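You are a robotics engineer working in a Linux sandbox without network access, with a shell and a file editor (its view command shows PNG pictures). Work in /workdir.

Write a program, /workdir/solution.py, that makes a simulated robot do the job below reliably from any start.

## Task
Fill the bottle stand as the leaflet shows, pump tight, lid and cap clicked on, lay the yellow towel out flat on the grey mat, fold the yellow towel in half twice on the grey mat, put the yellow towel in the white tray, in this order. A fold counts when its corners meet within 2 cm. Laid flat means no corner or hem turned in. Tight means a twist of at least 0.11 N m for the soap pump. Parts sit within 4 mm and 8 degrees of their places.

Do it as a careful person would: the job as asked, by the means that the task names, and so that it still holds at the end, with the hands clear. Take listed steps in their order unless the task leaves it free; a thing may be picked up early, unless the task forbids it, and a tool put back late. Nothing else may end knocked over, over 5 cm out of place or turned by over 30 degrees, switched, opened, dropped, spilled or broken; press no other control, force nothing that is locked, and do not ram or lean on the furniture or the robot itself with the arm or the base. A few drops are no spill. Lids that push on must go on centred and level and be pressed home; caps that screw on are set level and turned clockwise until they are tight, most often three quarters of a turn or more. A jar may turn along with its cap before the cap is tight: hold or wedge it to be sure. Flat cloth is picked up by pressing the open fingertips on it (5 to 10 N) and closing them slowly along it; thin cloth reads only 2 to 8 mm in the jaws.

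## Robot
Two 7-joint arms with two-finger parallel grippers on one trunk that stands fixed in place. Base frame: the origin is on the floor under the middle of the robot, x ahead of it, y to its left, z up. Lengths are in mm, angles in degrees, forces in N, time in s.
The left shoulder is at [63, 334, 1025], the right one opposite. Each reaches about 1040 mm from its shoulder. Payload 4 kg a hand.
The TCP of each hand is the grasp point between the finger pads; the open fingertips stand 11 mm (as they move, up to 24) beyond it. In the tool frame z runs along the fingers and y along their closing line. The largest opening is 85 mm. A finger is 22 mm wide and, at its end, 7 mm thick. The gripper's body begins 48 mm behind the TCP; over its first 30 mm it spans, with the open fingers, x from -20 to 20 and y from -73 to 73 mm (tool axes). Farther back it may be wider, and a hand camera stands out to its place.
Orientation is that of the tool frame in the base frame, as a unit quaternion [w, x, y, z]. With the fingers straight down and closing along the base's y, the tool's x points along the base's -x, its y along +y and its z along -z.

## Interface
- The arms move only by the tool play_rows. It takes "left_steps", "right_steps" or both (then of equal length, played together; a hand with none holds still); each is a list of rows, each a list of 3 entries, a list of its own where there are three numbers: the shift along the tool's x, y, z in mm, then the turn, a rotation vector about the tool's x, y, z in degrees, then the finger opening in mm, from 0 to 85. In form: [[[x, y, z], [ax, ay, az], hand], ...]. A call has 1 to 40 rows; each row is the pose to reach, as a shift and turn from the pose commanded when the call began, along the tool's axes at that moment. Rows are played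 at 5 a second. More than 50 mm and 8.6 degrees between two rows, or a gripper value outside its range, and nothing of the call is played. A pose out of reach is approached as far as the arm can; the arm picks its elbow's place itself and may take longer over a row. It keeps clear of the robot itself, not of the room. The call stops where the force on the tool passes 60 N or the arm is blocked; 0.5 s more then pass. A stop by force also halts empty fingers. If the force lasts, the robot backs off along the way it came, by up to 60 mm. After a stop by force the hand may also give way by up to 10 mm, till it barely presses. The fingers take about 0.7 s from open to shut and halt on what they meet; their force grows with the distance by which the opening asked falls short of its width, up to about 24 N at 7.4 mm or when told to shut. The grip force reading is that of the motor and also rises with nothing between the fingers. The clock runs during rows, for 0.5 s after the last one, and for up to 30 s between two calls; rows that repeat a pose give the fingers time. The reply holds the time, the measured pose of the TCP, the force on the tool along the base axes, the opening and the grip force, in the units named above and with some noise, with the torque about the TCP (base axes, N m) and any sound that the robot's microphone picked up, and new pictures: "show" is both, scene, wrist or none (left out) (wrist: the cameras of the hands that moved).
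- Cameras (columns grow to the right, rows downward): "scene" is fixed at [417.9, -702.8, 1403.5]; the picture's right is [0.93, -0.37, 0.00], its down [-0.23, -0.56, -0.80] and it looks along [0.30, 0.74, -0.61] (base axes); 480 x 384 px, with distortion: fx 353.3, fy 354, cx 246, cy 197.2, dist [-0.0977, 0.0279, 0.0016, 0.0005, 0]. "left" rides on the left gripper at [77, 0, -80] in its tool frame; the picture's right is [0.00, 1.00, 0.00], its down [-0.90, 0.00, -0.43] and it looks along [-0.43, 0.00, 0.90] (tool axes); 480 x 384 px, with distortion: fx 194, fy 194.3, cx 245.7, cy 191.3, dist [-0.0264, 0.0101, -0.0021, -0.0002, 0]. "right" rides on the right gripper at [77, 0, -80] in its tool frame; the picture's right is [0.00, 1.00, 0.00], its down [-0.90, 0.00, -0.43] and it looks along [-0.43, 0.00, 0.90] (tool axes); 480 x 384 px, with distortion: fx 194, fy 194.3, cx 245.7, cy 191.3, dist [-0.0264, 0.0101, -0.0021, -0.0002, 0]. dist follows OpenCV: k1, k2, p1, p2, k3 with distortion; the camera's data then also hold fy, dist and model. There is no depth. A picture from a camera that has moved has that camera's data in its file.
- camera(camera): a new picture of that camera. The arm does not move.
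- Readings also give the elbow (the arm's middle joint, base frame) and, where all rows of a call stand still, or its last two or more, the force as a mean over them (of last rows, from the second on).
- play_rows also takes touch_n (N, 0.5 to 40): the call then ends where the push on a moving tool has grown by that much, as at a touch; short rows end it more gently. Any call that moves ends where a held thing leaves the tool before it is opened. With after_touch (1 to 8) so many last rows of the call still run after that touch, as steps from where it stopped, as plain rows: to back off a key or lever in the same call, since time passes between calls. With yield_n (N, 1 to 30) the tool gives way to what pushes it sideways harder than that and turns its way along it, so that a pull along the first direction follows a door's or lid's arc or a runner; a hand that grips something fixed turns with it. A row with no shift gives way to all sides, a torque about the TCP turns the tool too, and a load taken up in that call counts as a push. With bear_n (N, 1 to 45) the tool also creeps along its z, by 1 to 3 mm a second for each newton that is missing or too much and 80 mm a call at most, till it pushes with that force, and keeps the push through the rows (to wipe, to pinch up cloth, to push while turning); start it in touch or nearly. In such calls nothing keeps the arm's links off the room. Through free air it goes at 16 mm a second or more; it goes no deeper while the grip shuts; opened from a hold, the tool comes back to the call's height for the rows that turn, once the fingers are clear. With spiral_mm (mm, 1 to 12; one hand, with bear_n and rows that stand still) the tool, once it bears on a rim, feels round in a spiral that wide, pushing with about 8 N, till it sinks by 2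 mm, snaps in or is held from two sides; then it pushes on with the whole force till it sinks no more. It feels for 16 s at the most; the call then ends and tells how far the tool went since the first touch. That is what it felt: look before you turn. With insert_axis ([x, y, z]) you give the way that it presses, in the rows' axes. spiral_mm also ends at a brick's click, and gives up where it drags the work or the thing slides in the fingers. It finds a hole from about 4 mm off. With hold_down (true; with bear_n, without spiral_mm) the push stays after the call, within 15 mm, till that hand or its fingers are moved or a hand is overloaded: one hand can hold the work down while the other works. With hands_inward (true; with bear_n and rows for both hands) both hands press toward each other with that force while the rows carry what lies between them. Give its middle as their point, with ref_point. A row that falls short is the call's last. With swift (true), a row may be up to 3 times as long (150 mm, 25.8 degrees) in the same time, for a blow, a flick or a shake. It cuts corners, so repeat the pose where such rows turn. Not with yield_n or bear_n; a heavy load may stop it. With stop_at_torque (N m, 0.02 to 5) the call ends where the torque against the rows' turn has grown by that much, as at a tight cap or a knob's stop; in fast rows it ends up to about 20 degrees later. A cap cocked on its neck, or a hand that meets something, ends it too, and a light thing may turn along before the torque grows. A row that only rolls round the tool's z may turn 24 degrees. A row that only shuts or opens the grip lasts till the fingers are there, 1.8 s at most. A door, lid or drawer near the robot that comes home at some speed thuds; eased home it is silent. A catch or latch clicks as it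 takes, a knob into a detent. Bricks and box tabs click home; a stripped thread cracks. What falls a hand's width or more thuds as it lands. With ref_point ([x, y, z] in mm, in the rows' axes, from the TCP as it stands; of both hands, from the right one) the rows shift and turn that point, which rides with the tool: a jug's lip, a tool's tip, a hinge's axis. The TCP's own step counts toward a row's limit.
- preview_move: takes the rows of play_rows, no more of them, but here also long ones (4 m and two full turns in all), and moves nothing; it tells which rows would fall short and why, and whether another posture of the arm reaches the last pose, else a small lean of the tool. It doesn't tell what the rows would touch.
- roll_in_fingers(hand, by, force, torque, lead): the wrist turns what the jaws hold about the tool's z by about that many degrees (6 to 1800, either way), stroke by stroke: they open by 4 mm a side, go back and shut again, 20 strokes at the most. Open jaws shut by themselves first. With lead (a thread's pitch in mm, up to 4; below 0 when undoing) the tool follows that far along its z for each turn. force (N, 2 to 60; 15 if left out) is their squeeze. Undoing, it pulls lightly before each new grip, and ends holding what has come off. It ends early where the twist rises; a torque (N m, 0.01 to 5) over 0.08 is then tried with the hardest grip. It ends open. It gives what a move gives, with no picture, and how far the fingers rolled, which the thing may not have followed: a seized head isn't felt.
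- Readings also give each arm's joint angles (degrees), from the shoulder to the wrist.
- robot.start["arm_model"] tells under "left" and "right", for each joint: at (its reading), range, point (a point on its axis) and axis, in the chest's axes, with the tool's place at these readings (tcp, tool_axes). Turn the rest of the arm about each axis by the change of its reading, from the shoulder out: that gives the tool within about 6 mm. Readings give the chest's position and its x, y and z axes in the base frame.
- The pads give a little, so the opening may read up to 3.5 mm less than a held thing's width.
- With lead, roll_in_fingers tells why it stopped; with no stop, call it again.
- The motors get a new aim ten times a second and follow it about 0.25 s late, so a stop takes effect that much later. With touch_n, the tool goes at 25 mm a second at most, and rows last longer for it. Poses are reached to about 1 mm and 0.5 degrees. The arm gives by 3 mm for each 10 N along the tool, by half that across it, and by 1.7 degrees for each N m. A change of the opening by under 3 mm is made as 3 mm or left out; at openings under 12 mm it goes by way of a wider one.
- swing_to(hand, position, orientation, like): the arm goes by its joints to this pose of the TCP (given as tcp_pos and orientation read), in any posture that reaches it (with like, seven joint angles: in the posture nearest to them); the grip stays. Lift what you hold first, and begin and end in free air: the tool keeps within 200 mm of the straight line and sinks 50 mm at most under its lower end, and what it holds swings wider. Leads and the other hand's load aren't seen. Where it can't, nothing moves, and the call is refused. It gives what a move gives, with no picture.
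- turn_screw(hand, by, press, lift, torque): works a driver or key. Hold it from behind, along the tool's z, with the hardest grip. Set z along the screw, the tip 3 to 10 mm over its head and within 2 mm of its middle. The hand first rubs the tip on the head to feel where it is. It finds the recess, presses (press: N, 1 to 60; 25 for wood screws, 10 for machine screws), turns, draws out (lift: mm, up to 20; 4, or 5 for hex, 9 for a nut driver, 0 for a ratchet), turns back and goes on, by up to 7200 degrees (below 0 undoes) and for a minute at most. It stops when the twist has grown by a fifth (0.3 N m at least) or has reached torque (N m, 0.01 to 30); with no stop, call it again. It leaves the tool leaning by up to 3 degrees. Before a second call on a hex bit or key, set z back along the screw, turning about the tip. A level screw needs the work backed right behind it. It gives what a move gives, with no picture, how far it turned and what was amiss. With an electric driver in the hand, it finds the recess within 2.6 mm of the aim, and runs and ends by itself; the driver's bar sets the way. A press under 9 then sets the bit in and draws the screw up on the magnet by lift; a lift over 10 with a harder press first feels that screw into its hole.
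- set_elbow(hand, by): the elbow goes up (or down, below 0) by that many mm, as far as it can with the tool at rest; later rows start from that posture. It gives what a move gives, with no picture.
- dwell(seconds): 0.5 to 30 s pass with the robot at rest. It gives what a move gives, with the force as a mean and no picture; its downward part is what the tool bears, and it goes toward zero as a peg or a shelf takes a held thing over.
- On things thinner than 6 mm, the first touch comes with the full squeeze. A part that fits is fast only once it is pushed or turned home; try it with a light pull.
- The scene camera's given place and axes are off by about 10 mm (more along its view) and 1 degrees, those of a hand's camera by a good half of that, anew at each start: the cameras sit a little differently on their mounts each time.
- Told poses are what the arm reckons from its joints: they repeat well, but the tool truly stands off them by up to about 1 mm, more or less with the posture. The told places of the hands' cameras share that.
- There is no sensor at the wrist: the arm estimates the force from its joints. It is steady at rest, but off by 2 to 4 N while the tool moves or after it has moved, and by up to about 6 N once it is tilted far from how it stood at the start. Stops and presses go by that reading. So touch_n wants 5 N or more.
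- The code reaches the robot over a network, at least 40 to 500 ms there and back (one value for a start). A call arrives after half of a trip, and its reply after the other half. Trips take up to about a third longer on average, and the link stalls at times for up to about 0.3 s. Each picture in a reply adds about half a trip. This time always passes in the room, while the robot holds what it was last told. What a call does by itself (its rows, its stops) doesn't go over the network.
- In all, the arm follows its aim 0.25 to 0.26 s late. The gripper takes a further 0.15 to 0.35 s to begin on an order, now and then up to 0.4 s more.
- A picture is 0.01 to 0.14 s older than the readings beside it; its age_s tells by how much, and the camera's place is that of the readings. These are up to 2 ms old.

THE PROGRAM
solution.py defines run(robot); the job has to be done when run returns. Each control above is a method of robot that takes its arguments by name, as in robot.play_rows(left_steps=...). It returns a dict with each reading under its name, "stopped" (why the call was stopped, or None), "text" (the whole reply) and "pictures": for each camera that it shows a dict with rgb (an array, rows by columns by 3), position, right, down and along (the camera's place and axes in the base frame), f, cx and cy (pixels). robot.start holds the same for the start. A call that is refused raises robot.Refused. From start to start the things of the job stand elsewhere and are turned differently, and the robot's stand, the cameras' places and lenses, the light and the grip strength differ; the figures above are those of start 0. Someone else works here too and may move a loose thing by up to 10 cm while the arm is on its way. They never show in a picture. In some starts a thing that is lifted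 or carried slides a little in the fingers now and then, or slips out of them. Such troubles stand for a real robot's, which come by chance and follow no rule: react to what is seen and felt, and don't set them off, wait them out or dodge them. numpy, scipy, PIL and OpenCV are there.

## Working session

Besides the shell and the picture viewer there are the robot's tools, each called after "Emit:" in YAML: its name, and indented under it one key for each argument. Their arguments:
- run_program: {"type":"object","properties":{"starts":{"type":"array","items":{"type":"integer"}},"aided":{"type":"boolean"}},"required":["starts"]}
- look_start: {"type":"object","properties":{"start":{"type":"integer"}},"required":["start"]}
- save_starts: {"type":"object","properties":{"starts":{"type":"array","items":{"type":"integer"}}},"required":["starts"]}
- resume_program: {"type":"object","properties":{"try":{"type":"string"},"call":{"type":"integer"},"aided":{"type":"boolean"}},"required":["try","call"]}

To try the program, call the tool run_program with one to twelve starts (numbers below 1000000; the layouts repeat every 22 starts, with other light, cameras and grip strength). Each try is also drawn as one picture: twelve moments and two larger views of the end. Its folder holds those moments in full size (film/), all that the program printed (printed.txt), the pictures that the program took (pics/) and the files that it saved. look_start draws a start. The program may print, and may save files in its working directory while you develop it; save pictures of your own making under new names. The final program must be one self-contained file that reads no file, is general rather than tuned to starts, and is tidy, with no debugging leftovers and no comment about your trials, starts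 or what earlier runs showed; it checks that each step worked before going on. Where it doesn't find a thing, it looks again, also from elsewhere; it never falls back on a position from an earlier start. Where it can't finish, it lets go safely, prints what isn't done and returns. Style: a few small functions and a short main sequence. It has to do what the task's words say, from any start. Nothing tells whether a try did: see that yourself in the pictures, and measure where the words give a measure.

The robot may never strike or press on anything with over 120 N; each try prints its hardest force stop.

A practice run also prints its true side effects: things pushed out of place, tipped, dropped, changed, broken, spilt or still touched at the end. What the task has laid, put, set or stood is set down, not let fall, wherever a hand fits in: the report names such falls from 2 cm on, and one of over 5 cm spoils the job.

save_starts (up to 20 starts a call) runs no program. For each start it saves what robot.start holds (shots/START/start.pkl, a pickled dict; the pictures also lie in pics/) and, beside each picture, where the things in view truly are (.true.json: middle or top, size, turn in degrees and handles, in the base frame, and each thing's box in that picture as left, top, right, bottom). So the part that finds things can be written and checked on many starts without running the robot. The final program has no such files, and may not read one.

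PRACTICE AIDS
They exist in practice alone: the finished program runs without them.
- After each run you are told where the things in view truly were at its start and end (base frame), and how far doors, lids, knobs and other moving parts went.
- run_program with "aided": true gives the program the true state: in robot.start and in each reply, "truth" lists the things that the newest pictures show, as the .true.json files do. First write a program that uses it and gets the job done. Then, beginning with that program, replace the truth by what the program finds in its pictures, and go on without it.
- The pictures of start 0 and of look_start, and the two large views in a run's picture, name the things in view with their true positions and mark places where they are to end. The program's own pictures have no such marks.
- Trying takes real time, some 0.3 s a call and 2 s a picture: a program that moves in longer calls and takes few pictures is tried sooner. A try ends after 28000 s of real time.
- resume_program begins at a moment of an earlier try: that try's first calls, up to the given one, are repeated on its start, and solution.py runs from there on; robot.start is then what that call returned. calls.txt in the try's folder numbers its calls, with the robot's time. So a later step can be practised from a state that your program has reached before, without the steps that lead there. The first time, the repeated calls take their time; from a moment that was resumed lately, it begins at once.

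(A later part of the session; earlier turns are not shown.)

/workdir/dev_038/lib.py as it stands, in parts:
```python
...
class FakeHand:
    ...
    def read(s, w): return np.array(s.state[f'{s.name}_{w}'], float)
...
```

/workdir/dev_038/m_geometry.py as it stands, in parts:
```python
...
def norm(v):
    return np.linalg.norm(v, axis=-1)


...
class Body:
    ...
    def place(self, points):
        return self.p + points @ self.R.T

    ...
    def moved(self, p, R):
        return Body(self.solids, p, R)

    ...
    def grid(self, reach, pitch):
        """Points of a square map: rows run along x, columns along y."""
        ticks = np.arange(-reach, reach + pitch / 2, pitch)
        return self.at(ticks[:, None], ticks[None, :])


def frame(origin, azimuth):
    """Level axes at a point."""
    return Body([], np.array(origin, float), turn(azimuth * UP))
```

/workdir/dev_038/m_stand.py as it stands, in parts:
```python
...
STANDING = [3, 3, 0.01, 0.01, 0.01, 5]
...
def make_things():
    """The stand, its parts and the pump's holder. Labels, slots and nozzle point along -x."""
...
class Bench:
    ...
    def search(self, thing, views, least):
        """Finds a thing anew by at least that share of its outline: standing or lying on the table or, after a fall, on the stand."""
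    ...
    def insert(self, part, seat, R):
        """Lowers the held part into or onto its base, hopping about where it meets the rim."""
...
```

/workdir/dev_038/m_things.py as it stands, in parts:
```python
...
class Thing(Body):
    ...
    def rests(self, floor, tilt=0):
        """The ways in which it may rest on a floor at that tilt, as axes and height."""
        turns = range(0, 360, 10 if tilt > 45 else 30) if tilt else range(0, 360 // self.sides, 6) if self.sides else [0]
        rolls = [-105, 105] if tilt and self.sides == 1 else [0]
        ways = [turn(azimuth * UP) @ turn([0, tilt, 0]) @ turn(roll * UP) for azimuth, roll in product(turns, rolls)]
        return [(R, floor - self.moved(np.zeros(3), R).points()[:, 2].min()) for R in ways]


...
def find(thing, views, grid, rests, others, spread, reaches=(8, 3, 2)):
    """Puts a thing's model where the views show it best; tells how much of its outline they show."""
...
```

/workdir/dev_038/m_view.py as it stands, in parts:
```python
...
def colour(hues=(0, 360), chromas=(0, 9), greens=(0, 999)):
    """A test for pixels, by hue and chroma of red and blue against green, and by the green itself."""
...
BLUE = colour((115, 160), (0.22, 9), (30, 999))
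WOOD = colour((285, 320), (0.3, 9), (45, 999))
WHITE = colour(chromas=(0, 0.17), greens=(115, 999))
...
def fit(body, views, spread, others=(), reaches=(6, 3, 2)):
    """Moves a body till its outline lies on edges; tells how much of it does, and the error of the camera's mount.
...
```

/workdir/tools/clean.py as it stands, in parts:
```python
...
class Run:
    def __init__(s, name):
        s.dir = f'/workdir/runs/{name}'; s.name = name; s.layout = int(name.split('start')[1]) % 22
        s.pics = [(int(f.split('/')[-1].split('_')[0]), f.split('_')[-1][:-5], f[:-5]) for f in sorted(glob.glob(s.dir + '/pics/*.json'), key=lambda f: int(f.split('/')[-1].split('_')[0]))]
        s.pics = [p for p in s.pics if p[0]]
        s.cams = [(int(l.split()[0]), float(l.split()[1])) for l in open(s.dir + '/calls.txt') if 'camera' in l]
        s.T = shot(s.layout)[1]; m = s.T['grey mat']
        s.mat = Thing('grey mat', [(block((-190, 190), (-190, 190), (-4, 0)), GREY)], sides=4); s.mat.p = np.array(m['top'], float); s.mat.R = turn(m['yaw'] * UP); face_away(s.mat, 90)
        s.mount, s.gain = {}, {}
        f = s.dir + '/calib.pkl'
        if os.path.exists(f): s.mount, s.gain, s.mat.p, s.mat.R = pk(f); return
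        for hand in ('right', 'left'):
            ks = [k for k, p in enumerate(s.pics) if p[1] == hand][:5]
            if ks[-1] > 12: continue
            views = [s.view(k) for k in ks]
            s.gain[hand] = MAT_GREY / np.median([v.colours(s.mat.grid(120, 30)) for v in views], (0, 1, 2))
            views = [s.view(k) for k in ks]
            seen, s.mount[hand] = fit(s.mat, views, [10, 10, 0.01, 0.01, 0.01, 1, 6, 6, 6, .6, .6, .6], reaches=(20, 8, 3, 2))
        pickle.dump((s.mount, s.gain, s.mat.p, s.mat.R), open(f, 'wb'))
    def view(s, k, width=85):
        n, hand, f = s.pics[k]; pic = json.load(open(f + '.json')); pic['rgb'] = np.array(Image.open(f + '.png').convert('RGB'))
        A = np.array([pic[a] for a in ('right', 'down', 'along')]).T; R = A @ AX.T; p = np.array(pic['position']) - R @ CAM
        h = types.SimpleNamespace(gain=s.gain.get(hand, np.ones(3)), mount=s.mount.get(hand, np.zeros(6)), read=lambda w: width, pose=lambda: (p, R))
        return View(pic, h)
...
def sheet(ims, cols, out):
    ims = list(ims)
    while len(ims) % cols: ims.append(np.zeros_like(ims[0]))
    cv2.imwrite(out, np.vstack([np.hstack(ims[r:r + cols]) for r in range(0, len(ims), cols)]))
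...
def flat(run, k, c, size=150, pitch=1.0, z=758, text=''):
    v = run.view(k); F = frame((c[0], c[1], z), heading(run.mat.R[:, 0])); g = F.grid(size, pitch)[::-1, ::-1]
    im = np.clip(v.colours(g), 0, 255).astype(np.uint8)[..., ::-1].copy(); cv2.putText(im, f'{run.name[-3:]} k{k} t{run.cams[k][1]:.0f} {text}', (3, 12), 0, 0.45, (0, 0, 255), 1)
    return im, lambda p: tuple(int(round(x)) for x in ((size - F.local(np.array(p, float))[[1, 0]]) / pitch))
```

```bash
cd /workdir; sed -i 's/WOOD = colour((285, 320), (0.3, 9), (45, 999))/WOOD = colour((260, 320), (0.2, 0.7), (35, 999))/' dev/m_view.py; sed -i 's/if ks\[-1\] > 12: continue/if not ks or ks[-1] > 12: continue/' tools/clean.py; cat > /tmp/st3.py <<'E'
import sys; sys.path.insert(0,'/workdir/tools')
from clean import *
from multiprocessing import Pool
def one(n):
    r=Run(f'038_start{n}')
    things=make_things(); stand,soap,jar,gargle,cap,lid,pump,holder=things
    nv=5*len(r.mount); out=[n,nv]
    for test in (colour((285, 320), (0.3, 9), (45, 999)),WOOD):
        stand.solids[0].colour=test
        s=find(stand,[r.view(k) for k in range(nv)],frame(r.mat.p,0).grid(640,5.0),stand.rests(740),[],STANDING); out+= [round(s,2),stand.p]
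    p0=stand.p.copy()
    for test in (colour((285, 320), (0.3, 9), (45, 999)),WOOD):
        stand.solids[0].colour=test
        s=fit(stand,[r.view(k) for k in range(nv+3,nv+6)],STANDING)[0]; out+= [round(s,2),stand.p]
    stand.R=r.mat.R
    for t,o in ((soap,(0,65,6)),(jar,(0,-2.5,6)),(gargle,(0,-69,6)),(lid,(0,-2.5,53)),(pump,(0,65,95))): t.p=stand.place(np.array(o,float)); t.R=stand.R
    ks=[k for k in range(45,80) if k<len(r.pics) and norm((r.view(k).position-stand.p)[:2])<220 and r.view(k).position[2]>990][-9:]
    out.append([round(float(fit(stand.moved(stand.p,stand.R),[r.view(k) for k in ks[i:i+3]],STANDING,[soap,jar,gargle,lid,pump])[0]),2) for i in (0,3,6)])
    return out
for o in Pool(8).map(one,range(209,221)): print(*o)
E
nproc; python3 /tmp/st3.py
```

```text
2
209 10 0.46 [761.1 414.7 740. ] 0.7 [760.8 414.6 740. ] 0.64 [760.5 413.7 740. ] 0.75 [760.4 412.7 740. ] [0.9, 0.89, 0.83]
210 10 0.59 [760.5 413.5 740. ] 0.89 [760.3 413.5 740. ] 0.81 [759.8 413.1 740. ] 0.89 [759.9 413.2 740. ] [0.96, 0.96, 0.93]
211 10 0.51 [759.8 416.4 740. ] 0.78 [759.8 416.  740. ] 0.54 [761.1 415.6 740. ] 0.71 [761.1 415.3 740. ] [0.9, 0.93, 0.76]
212 10 0.56 [761.1 414.5 740. ] 0.82 [760.9 414.4 740. ] 0.82 [760.9 413.7 740. ] 0.93 [761.  413.7 740. ] [0.95, 0.95, 0.92]
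213 10 0.5 [760.5 414.5 740. ] 0.83 [760.3 414.2 740. ] 0.8 [760.  414.5 740. ] 0.94 [760.  414.5 740. ] [0.94, 0.96, 0.92]
214 10 0.46 [761.8 412.9 740. ] 0.71 [761.5 412.9 740. ] 0.73 [761.2 412.2 740. ] 0.91 [761.2 412.2 740. ] [0.89, 0.95, 0.94]
215 10 0.57 [762.5 413.4 740. ] 0.76 [762.1 413.4 740. ] 0.65 [761.2 413.4 740. ] 0.71 [761.2 413.4 740. ] [0.89, 0.64, 0.81]
216 5 0.47 [ 761.3 -315.9  740. ] 0.92 [ 761.1 -315.8  740. ] 0.52 [ 760.6 -316.4  740. ] 0.96 [ 760.3 -316.5  740. ] [0.86, 0.9, 0.96]
217 10 0.46 [760.1 413.2 740. ] 0.91 [759.8 413.1 740. ] 0.78 [760.1 412.5 740. ] 0.89 [760.1 412.5 740. ] [0.92, 0.86, 0.93]
218 10 0.47 [760.9 413.2 740. ] 0.79 [760.8 413.2 740. ] 0.68 [760.8 412.2 740. ] 0.91 [760.7 412.5 740. ] [0.89, 0.88, 0.93]
219 5 0.6 [ 760.6 -314.5  740. ] 0.91 [ 760.3 -314.5  740. ] 0.7 [ 759.9 -315.7  740. ] 0.95 [ 759.9 -315.6  740. ] [0.92, 0.97, 0.9]
220 10 0.57 [761.2 413.  740. ] 0.9 [761.2 413.  740. ] 0.8 [760.3 412.3 740. ] 0.9 [760.2 412.3 740. ] [0.95, 0.93, 0.89]
```

```bash
cd /workdir; cat > tools/ends038.py <<'E'
END={209:[[683,-164,747],[679,-170,767],[694,-169,759],[685,-167,752]],
210:[[694,-167,747],[700,-183,747],[674,-165,759],[692,-163,756]],
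211:[[682,-164,747],[690,-166,754],[698,-173,755],[683,-168,768]],
212:[[692,-189,753],[695,-187,758],[678,-185,764],[689,-191,747]],
213:[[676,-149,747],[691,-154,750],[700,-155,753],[685,-151,766]],
214:[[666,-202,752],[664,-203,747],[657,-204,764],[674,-200,758]],
215:[[685,-213,767],[677,-204,747],[695,-210,753],[698,-210,759]],
216:[[294,-715,750],[283,-727,753],[279,-724,759],[275,-709,766]],
217:[[675,-152,747],[683,-170,747],[667,-152,763],[685,-153,751]],
218:[[680,-156,747],[683,-148,754],[694,-154,755],[676,-151,765]],
219:[[308,-708,753],[303,-715,758],[294,-699,767],[304,-695,751]],
220:[[670,-180,752],[678,-185,747],[666,-185,768],[682,-186,758]]}
MID={209:(636,-253),210:(628,-247),211:(626,-250),212:(625,-268),213:(631,-237),214:(611,-284),215:(624,-288),216:(183,-713),217:(623,-240),218:(630,-237),219:(201,-704),220:(621,-271)}
E
cat > /tmp/e1.py <<'E'
import sys; sys.path.insert(0,'/workdir/tools')
from clean import *
from ends038 import *
ims=[]
for n in END:
    r=Run(f'038_start{n}'); im,P=flat(r,len(r.pics)-2,MID[n],130,0.68,758,'%.0f'%cdist(np.array(END[n])[:,:2],np.array(END[n])[:,:2]).max())
    for k,c in enumerate(sorted(END[n],key=lambda c:c[2])): cv2.circle(im,P(c),2,[(0,0,255),(255,0,0),(0,160,0),(0,0,0)][k],-1)
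    ims.append(im)
sheet(ims,4,'viz/e1.png')
E
python3 /tmp/e1.py
```

```text
(no output)
```

View /workdir/viz/e1.png

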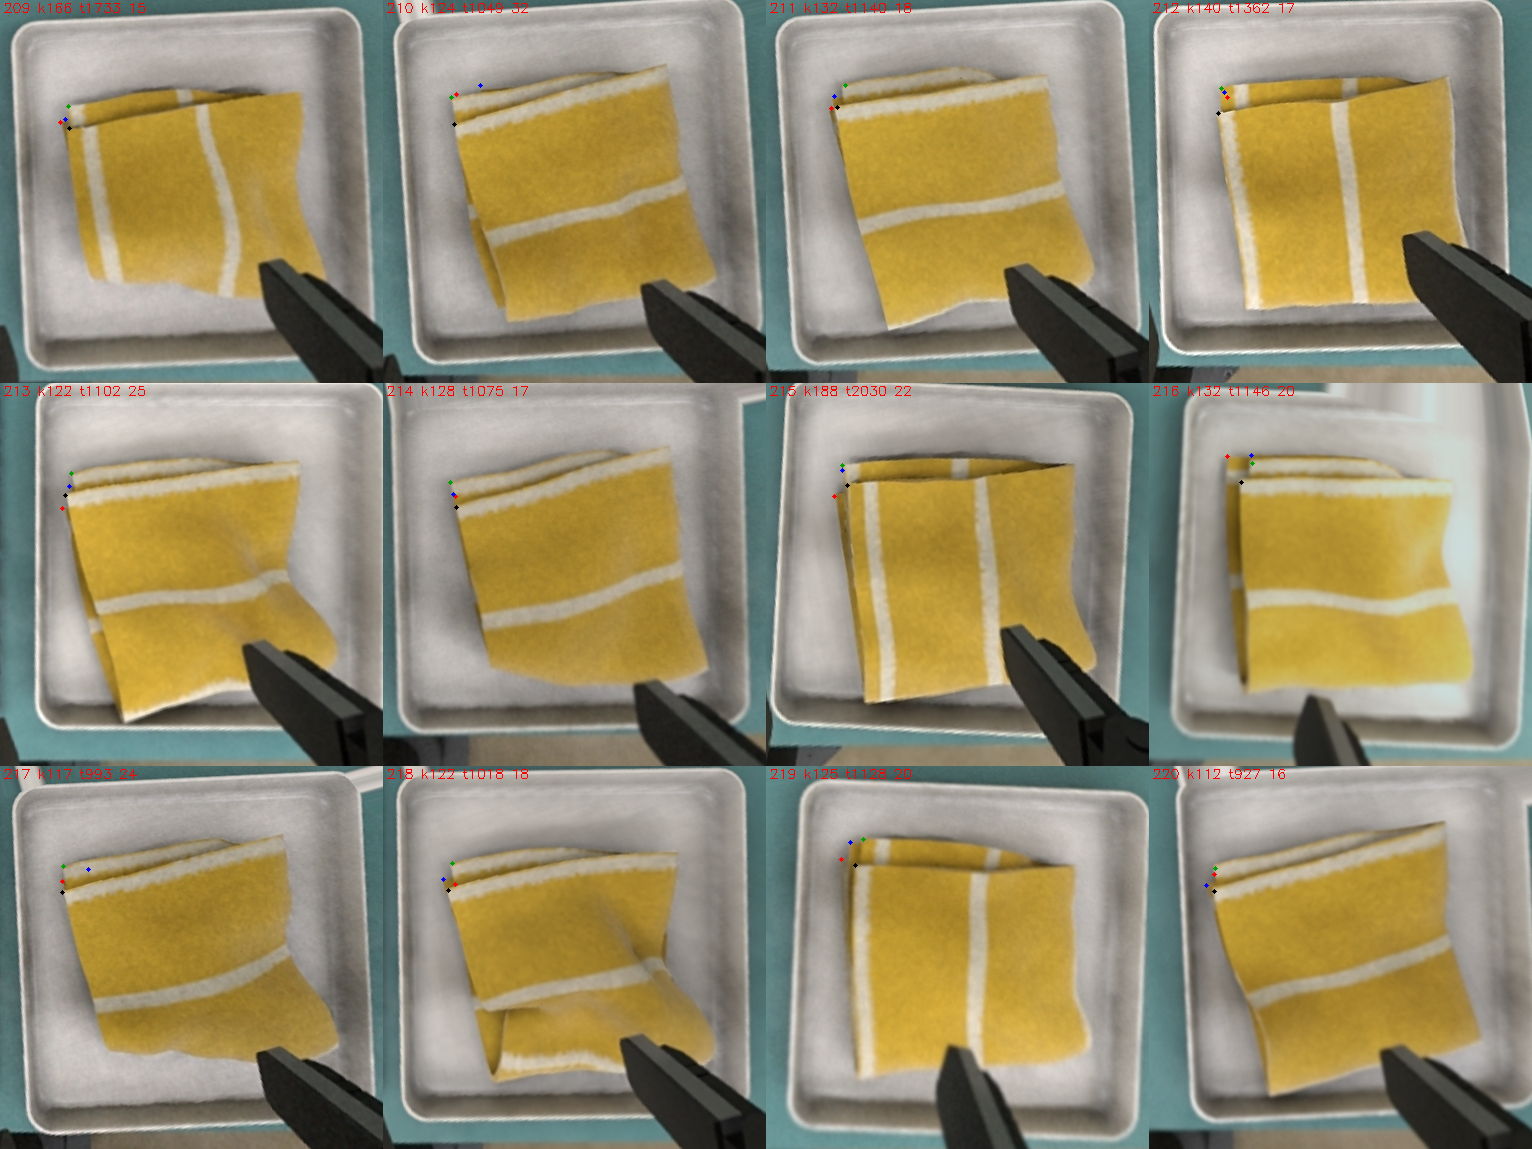

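```bash
cd /workdir; for d in 028 029 031 032 034 035 036; do echo "== $d"; python3 - <<E
import re
s=open('dev_$d/m_towel.py').read()
for name in ('handle','lift_plans','put_away','carry_plans','tray_plans'):
    m=re.search(r'    def '+name+r'\(.*?\n(.*?)\n',s)
    if m: print(name,m.group(1).strip()[:200])
E
done
```

```text
== 028
put_away """Lays the folded towel in the tray; gives the corners that should now bound it."""
== 029
put_away """Lays the folded towel in the tray; gives the corners that should now bound it."""
== 031
put_away """Lays the folded towel in the tray; gives the corners that should now bound it."""
== 032
put_away """Lays the folded towel in the tray; gives the corners that should now bound it."""
== 034
lift_plans """Plans that take the folded towel where all its layers join and trail it over the rim into the tray, each with its twist."""
put_away """Lays the folded towel in the tray."""
== 035
handle """Where to take the folded towel: by the corner where all its layers join. Also the way to pull, and its angle from the first fold's side."""
lift_plans """Plans that take the folded towel by its handle and trail it over the rim into the tray, each with its twist."""
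put_away """Lays the folded towel in the tray."""
== 036
handle """Where to take the folded towel: by the corner where all its layers join. Also the way to pull, and its angle from the first fold's side."""
lift_plans """Plans that take the folded towel by its handle and trail it over the rim into the tray, each with its twist."""
put_away """Lays the folded towel in the tray."""
```

```bash
cd /workdir; ls sur; sed -n '/def lift_plans/,/def do_towel/p' dev_034/m_towel.py | grep -v "log(" | cut -c1-200; sed -n '/def handle/,/def do_towel/p' dev_036/m_towel.py | grep -v "log(" | cut -c1-200
```

```text
MUJOCO_LOG.TXT
sim.py
t1.py
t2.py
    def lift_plans(self, back):
        """Plans that take the folded towel where all its layers join and trail it over the rim into the tray, each with its twist."""
        quarter = self.quarter
        pull = level(quarter[2] - quarter[1])
        point = at_height(quarter[2] + 75 * level(quarter[3] - quarter[2]) - 16 * pull, self.top + 7)
        end = at_height(self.tray.p - ((point - quarter.mean(0)) @ pull + 5) * back, self.top + 7)
        course = trailed(point, pull, end, -back)
        for hand, side in product(self.rig.hands, (0, 180)):
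            steps = [(p + min(K['rise3'], 15 + norm(p - point), 0.9 * norm(p - end)) * UP, aim(heading(pull) + side + twist)) for p, twist in course]
            yield {hand: (pinch_at(hand, point, heading(pull) + side, 85), held_way(hand, steps))}, course[-1][1]

    def put_away(self):
        """Lays the folded towel in the tray."""
        for _ in range(3):
            plan, twist = max(self.lift_plans(self.line_up()), key=lambda found: self.rate(found[0]))
            (hand, (pinch, way)), = plan.items()
            if self.pinch(plan, 10, 10) > 3:
                break
            self.release(plan, 85)
            self.follow(self.quarter)
        else:
            raise Trouble("the fingers missed the folded towel")
        try:
            self.carry({hand: way})
            self.rig.press(hand, 6)
            self.rig.play({hand: [(hand.p, hand.R, 85)] * 7}, bear_n=6, insert_axis=(-UP @ hand.R).tolist())
            self.withdraw(plan)
        except Trouble:
            self.release(plan, 85)
            raise
        self.follow(self.tray.p + (self.quarter - self.quarter.mean(0)) @ turn(twist * UP).T)
        self.find_tray()
        if abs(self.tray.local(self.quarter)[:, :2]).max() > 113:
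            raise Trouble("the towel does not lie inside the tray")

    def do_towel(self):
    def handle(self):
        """Where to take the folded towel: by the corner where all its layers join. Also the way to pull, and its angle from the first fold's side."""
        _, crease_end, heart, spine_end = self.quarter
        point = at_height(heart + K['pu'] * level(spine_end - heart) + K['pv'] * level(crease_end - heart), self.top + 7)
        pull = level(point - self.quarter.mean(0))
        return point, pull, wrap(heading(pull) - heading(heart - spine_end))

    def line_up(self):
        """Slides the folded towel to the side of the mat, its handle toward the tray; gives the way in which it is to arrive there."""
        for attempt in range(3):
            self.find_tray()
            _, pull, slant = self.handle()
            into = min((self.tray.R @ toward(azimuth) for azimuth in range(0, 360, 90)), key=lambda way: self.side * way @ self.mat.R[:, 1])
            run_up = crossing(at_height(self.tray.p, self.top), turn(slant / 2 * UP) @ into, self.mat.at(0, -70 * self.side), self.mat.R[:, 0])
            goal, twist = self.mat.at(np.clip(self.mat.local(run_up)[0], -85, -20), -70 * self.side), wrap(heading(into) - heading(pull))
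            if attempt == 2 or abs(twist) < 20 and norm((self.quarter.mean(0) - goal)[:2]) < 45:
                return turn(K['arrive'] * slant * UP) @ into
            self.slide(goal, twist)
            report_quarter(self, None)

    def lift_plans(self, arrival):
        """Plans that take the folded towel by its handle and trail it over the rim into the tray, each with its twist."""
        point, pull, _ = self.handle()
        end = at_height(self.tray.p + ((point - self.quarter.mean(0)) @ pull + 3) * arrival, self.top + 7)
        course = trailed(point, pull, end, arrival)
        for hand, side in product(self.rig.hands, (0, 180)):
            steps = [(p + min(K['rise3'], 15 + norm(p - point), 0.9 * norm(p - end)) * UP, aim(heading(pull) + side + twist)) for p, twist in course]
            yield {hand: (pinch_at(hand, point, heading(pull) + side, 85), held_way(hand, steps))}, course[-1][1]

    def put_away(self):
        """Lays the folded towel in the tray."""
        for _ in range(3):
            plan, twist = max(self.lift_plans(self.line_up()), key=lambda found: self.rate(found[0]))
            (hand, (pinch, way)), = plan.items()
            if self.pinch(plan, 10, 10) > 3:
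                break
            self.release(plan, 85)
            self.follow(self.quarter)
        else:
            raise Trouble("the fingers missed the folded towel")
        try:
            self.carry({hand: way})
            self.rig.press(hand, 6)
            self.rig.play({hand: [(hand.p, hand.R, 85)] * 7}, bear_n=6, insert_axis=(-UP @ hand.R).tolist())
            self.withdraw(plan)
        except Trouble:
            self.release(plan, 85)
            raise
        self.follow(self.tray.p + (self.quarter - self.quarter.mean(0)) @ turn(twist * UP).T)
        self.find_tray()
        if abs(self.tray.local(self.quarter)[:, :2]).max() > 113:
            raise Trouble("the towel does not lie inside the tray")

    def do_towel(self):
```

```bash
cd /workdir; cat dev/x14.py | cut -c1-260; sed -n '/def put_away/,/def do_towel/p' dev_025/m_towel.py | cut -c1-220
```

```text
V1 = dict(A=dict(shear=8, skew1=3), B=dict(shear=11, skew1=5))
V2 = dict(A=dict(end2=22, open2=30, mode2='retreat', lean2=9, force2=12, along2=72, k2=-8, apex2=100),
          B=dict(end2=24, open2=44, mode2='up', lean2=14, force2=8, along2=72, k2=-12, apex2=100),
          C=dict(end2=22, open2=30, mode2='retreat', lean2=14, force2=12, along2=62, k2=-8, apex2=128))
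LIFTS = dict(c=(42, 42, 45, 70), C=(50, 50, 45, 85), k=(36, 36, 45, 58), f=(48, 28, 0, 70), F=(58, 40, 0, 85))
TOWELS = (0, 8, 3, 14, 16, 5, 21, 2, 7, 13, 18, 10, 1, 4, 6, 9, 11, 12, 15, 17, 19, 20, 27, 40)
def choose(r, trial):
    k = TOWELS.index(START) + trial; a, b = 'AB'[k % 2], 'ABC'[k % 3]
    return {**V1[a], **V2[b], 'v1': a, 'v2': b, 'moves': 4, 'peel': (0, -8)[k // 2 % 2]}
def next_lift(r, move):
    k = TOWELS.index(START); name = 'cfCkF'[(k + move) % 5]; back, sweep, hard = r.randint(2, size=3)
    return f'{name}{back}{sweep}{hard}', dict(zip(('px', 'py', 'phi', 'open3'), LIFTS[name]), back=14 * back, sweep3=int(sweep), force3=(9, 18)[hard], spread3=(6, 14)[hard])

def job(robot, rig):
    mat, B = begin(robot, rig)
    towel_trials(robot, rig, Laundry(rig, mat, [B.stand]), choose, 760)
    def put_away(self, quarter, tray):
        """Lays the folded towel in the tray; gives the corners that should now bound it."""
        hand, = self.best_lift(quarter, tray)[1]
        self.stow(self.rig.other(hand))
        quarter = np.array([self.close_corner(hand, quarter[0], 14), *quarter[1:]])
        worth, plan = self.best_lift(quarter, tray)
        (hand, (pinch, way)), = plan.items()
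        twist = heading(way[-1][1][:, 0]) - heading(pinch.axes[:, 0])
        log('PLAN tray', worth, self.rate(plan), hand.name, round(heading(pinch.axes[:, 0])), round(angle_between(pinch.axes[:, 2], -UP)), round(wrap(twist)), way[-1][0].round().tolist())
        try:
            if self.pinch(plan, K['force3'], 20).min() < K['least3']:
                raise Trouble("the fingers missed a layer of the towel")
            self.carry({hand: way})
        finally:
            self.phase('carried')
            self.rig.play(self.rig.tracks({hand: [(at_height(hand.p, min(hand.p[2], self.top + 45)), None, None)]}, 28.0, 7.0))
            self.slide_fingers(hand, pinch.opening, -hand.R @ pinch.axes.T @ pinch.sweep, K['spread3'], 5)
            self.withdraw(plan)
        self.where = at_height(tray.p, self.top)
        return self.where + (quarter - quarter.mean(0)) @ turn(twist * UP).T

    def note(self, cloth):
        pass

    def phase(self, tag):
        pass

    def mark(self, far, near):
        pass
```

```bash
cd /workdir; grep -n -A26 "def best_lift" dev_025/m_towel.py | cut -c1-200; grep -n -B2 -A22 "def fold_twice" dev_025/m_towel.py | cut -c1-200 | head -60; ls runs | grep -c ^025; cat tools/ft.py | head -40
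```

```text
452:    def best_lift(self, quarter, tray):
453-        return max(((self.rate(plan) - twist / 500, plan) for twist, plan in self.lifts(quarter, tray)), key=itemgetter(0))
454-
455-    def find_tray(self):
456-        for target in (self.mat.at(-80, -350 * self.side), self.mat.at(80, -420 * self.side), self.mat.at(-80, -520 * self.side)):
457-            views = self.views(target)
458-            if find(self.tray, views, frame(target, 0).grid(400, 6.0), [(R, self.top - MAT_THICKNESS) for R, _ in self.tray.rests(0)], [],
459-                    [10, 10, 0.01, 0.01, 0.01, 5], (10, 4, 2)) > 0.3:
460-                self.walls.p, self.walls.R = self.tray.p, self.tray.R
461-                return self.tray
462-        raise Trouble("the white tray is not to be seen")
463-
464-    def put_away(self, quarter, tray):
465-        """Lays the folded towel in the tray; gives the corners that should now bound it."""
466-        hand, = self.best_lift(quarter, tray)[1]
467-        self.stow(self.rig.other(hand))
468-        quarter = np.array([self.close_corner(hand, quarter[0], 14), *quarter[1:]])
469-        worth, plan = self.best_lift(quarter, tray)
470-        (hand, (pinch, way)), = plan.items()
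471-        twist = heading(way[-1][1][:, 0]) - heading(pinch.axes[:, 0])
472-        log('PLAN tray', worth, self.rate(plan), hand.name, round(heading(pinch.axes[:, 0])), round(angle_between(pinch.axes[:, 2], -UP)), round(wrap(twist)), way[-1][0].round().tolist())
473-        try:
474-            if self.pinch(plan, K['force3'], 20).min() < K['least3']:
475-                raise Trouble("the fingers missed a layer of the towel")
476-            self.carry({hand: way})
477-        finally:
478-            self.phase('carried')
406-        return half
407-
408:    def fold_twice(self, half):
409-        """Folds the halved towel with one hand; gives the corners that should now bound it, the towel's own first."""
410-        hand, = self.second_fold(half)[1]
411-        self.stow(self.rig.other(hand))
412-        half = np.array([self.close_corner(hand, p, 8) for p in half[1::-1]][::-1] + [*half[2:]])
413-        self.fold(self.second_fold(half)[1], 5.9, K['open2'], K['mode2'], 6, K['force2'])
414-        quarter = halved(half[[0, 3, 2, 1]])
415-        self.where = quarter.mean(0)
416-        return quarter
417-
418-    def unfold(self, quarter):
419-        """Takes the upper layers by their free edge and lays the towel out halved; gives where its own corners should be."""
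420-        inward, plans = level(quarter[3] - quarter[0]), []
421-        for hand, side, azimuth in product(self.rig.hands, (90, -90), range(0, 360, 90)):
422-            way, pinch = self.spot.R @ toward(azimuth), pinch_across(hand, quarter[:2].mean(0) + 42 * inward, inward, side, 50, K['peel'])
423-            twist = wrap(heading(way) - heading(inward))
424-            plan, own = {hand: (pinch, hung_way(hand, pinch, descent(self.spot.p - 115 * way, way, 265, 20), twist))}, turn(twist * UP) @ level(quarter[0] - quarter[1])
425-            plans.append((self.rate(plan) - 0.1 * own @ self.spot.R[:, 0] - abs(twist) / 3000, plan, [self.spot.p + 75 * own + end * way for end in (-145, 145)]))
426-        worth, plan, corners = max(plans, key=itemgetter(0))
427-        log('PLAN unfold', worth, self.rate(plan), [h.name for h in plan], [c[:2].round().tolist() for c in corners])
428-        try:
429-            if self.pinch(plan, 6, 16).min() < 2:
430-                raise Trouble("the fingers missed the towel")
12
import sys,json,glob,numpy as np
f=lambda c:str(np.asarray(c).round().astype(int).tolist()).replace(' ','')
for run in sys.argv[1].split(','):
  for p in sorted(glob.glob(f'/workdir/runs/{run}_start*/log.txt'),key=lambda p:int(p.split('start')[1].split('/')[0])):
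    st=p.split('start')[1].split('/')[0]; plan=''
    for l in open(p):
        if l.startswith('PLAN tray'): plan=' '.join(l.split()[3:7])
        if l.startswith('PINCH'): w='/'.join(x.split(': ')[1] for x in l.strip()[7:-1].split(', '))
        if l.startswith('FT '):
            try:
                d=json.loads(l[3:]); a=np.array(d['after']); b=np.array(d['before'])
                print(run,st,d['v'],f"#{d['n']}",plan,'w'+w,f"S{d['spread']}/{d.get('seen')}",f(b[1:,:2]),'shift',f((a-b)[1:,:2]),'z',f(a[:,2]),'off',d.get('off'))
            except Exception as e: pass
```

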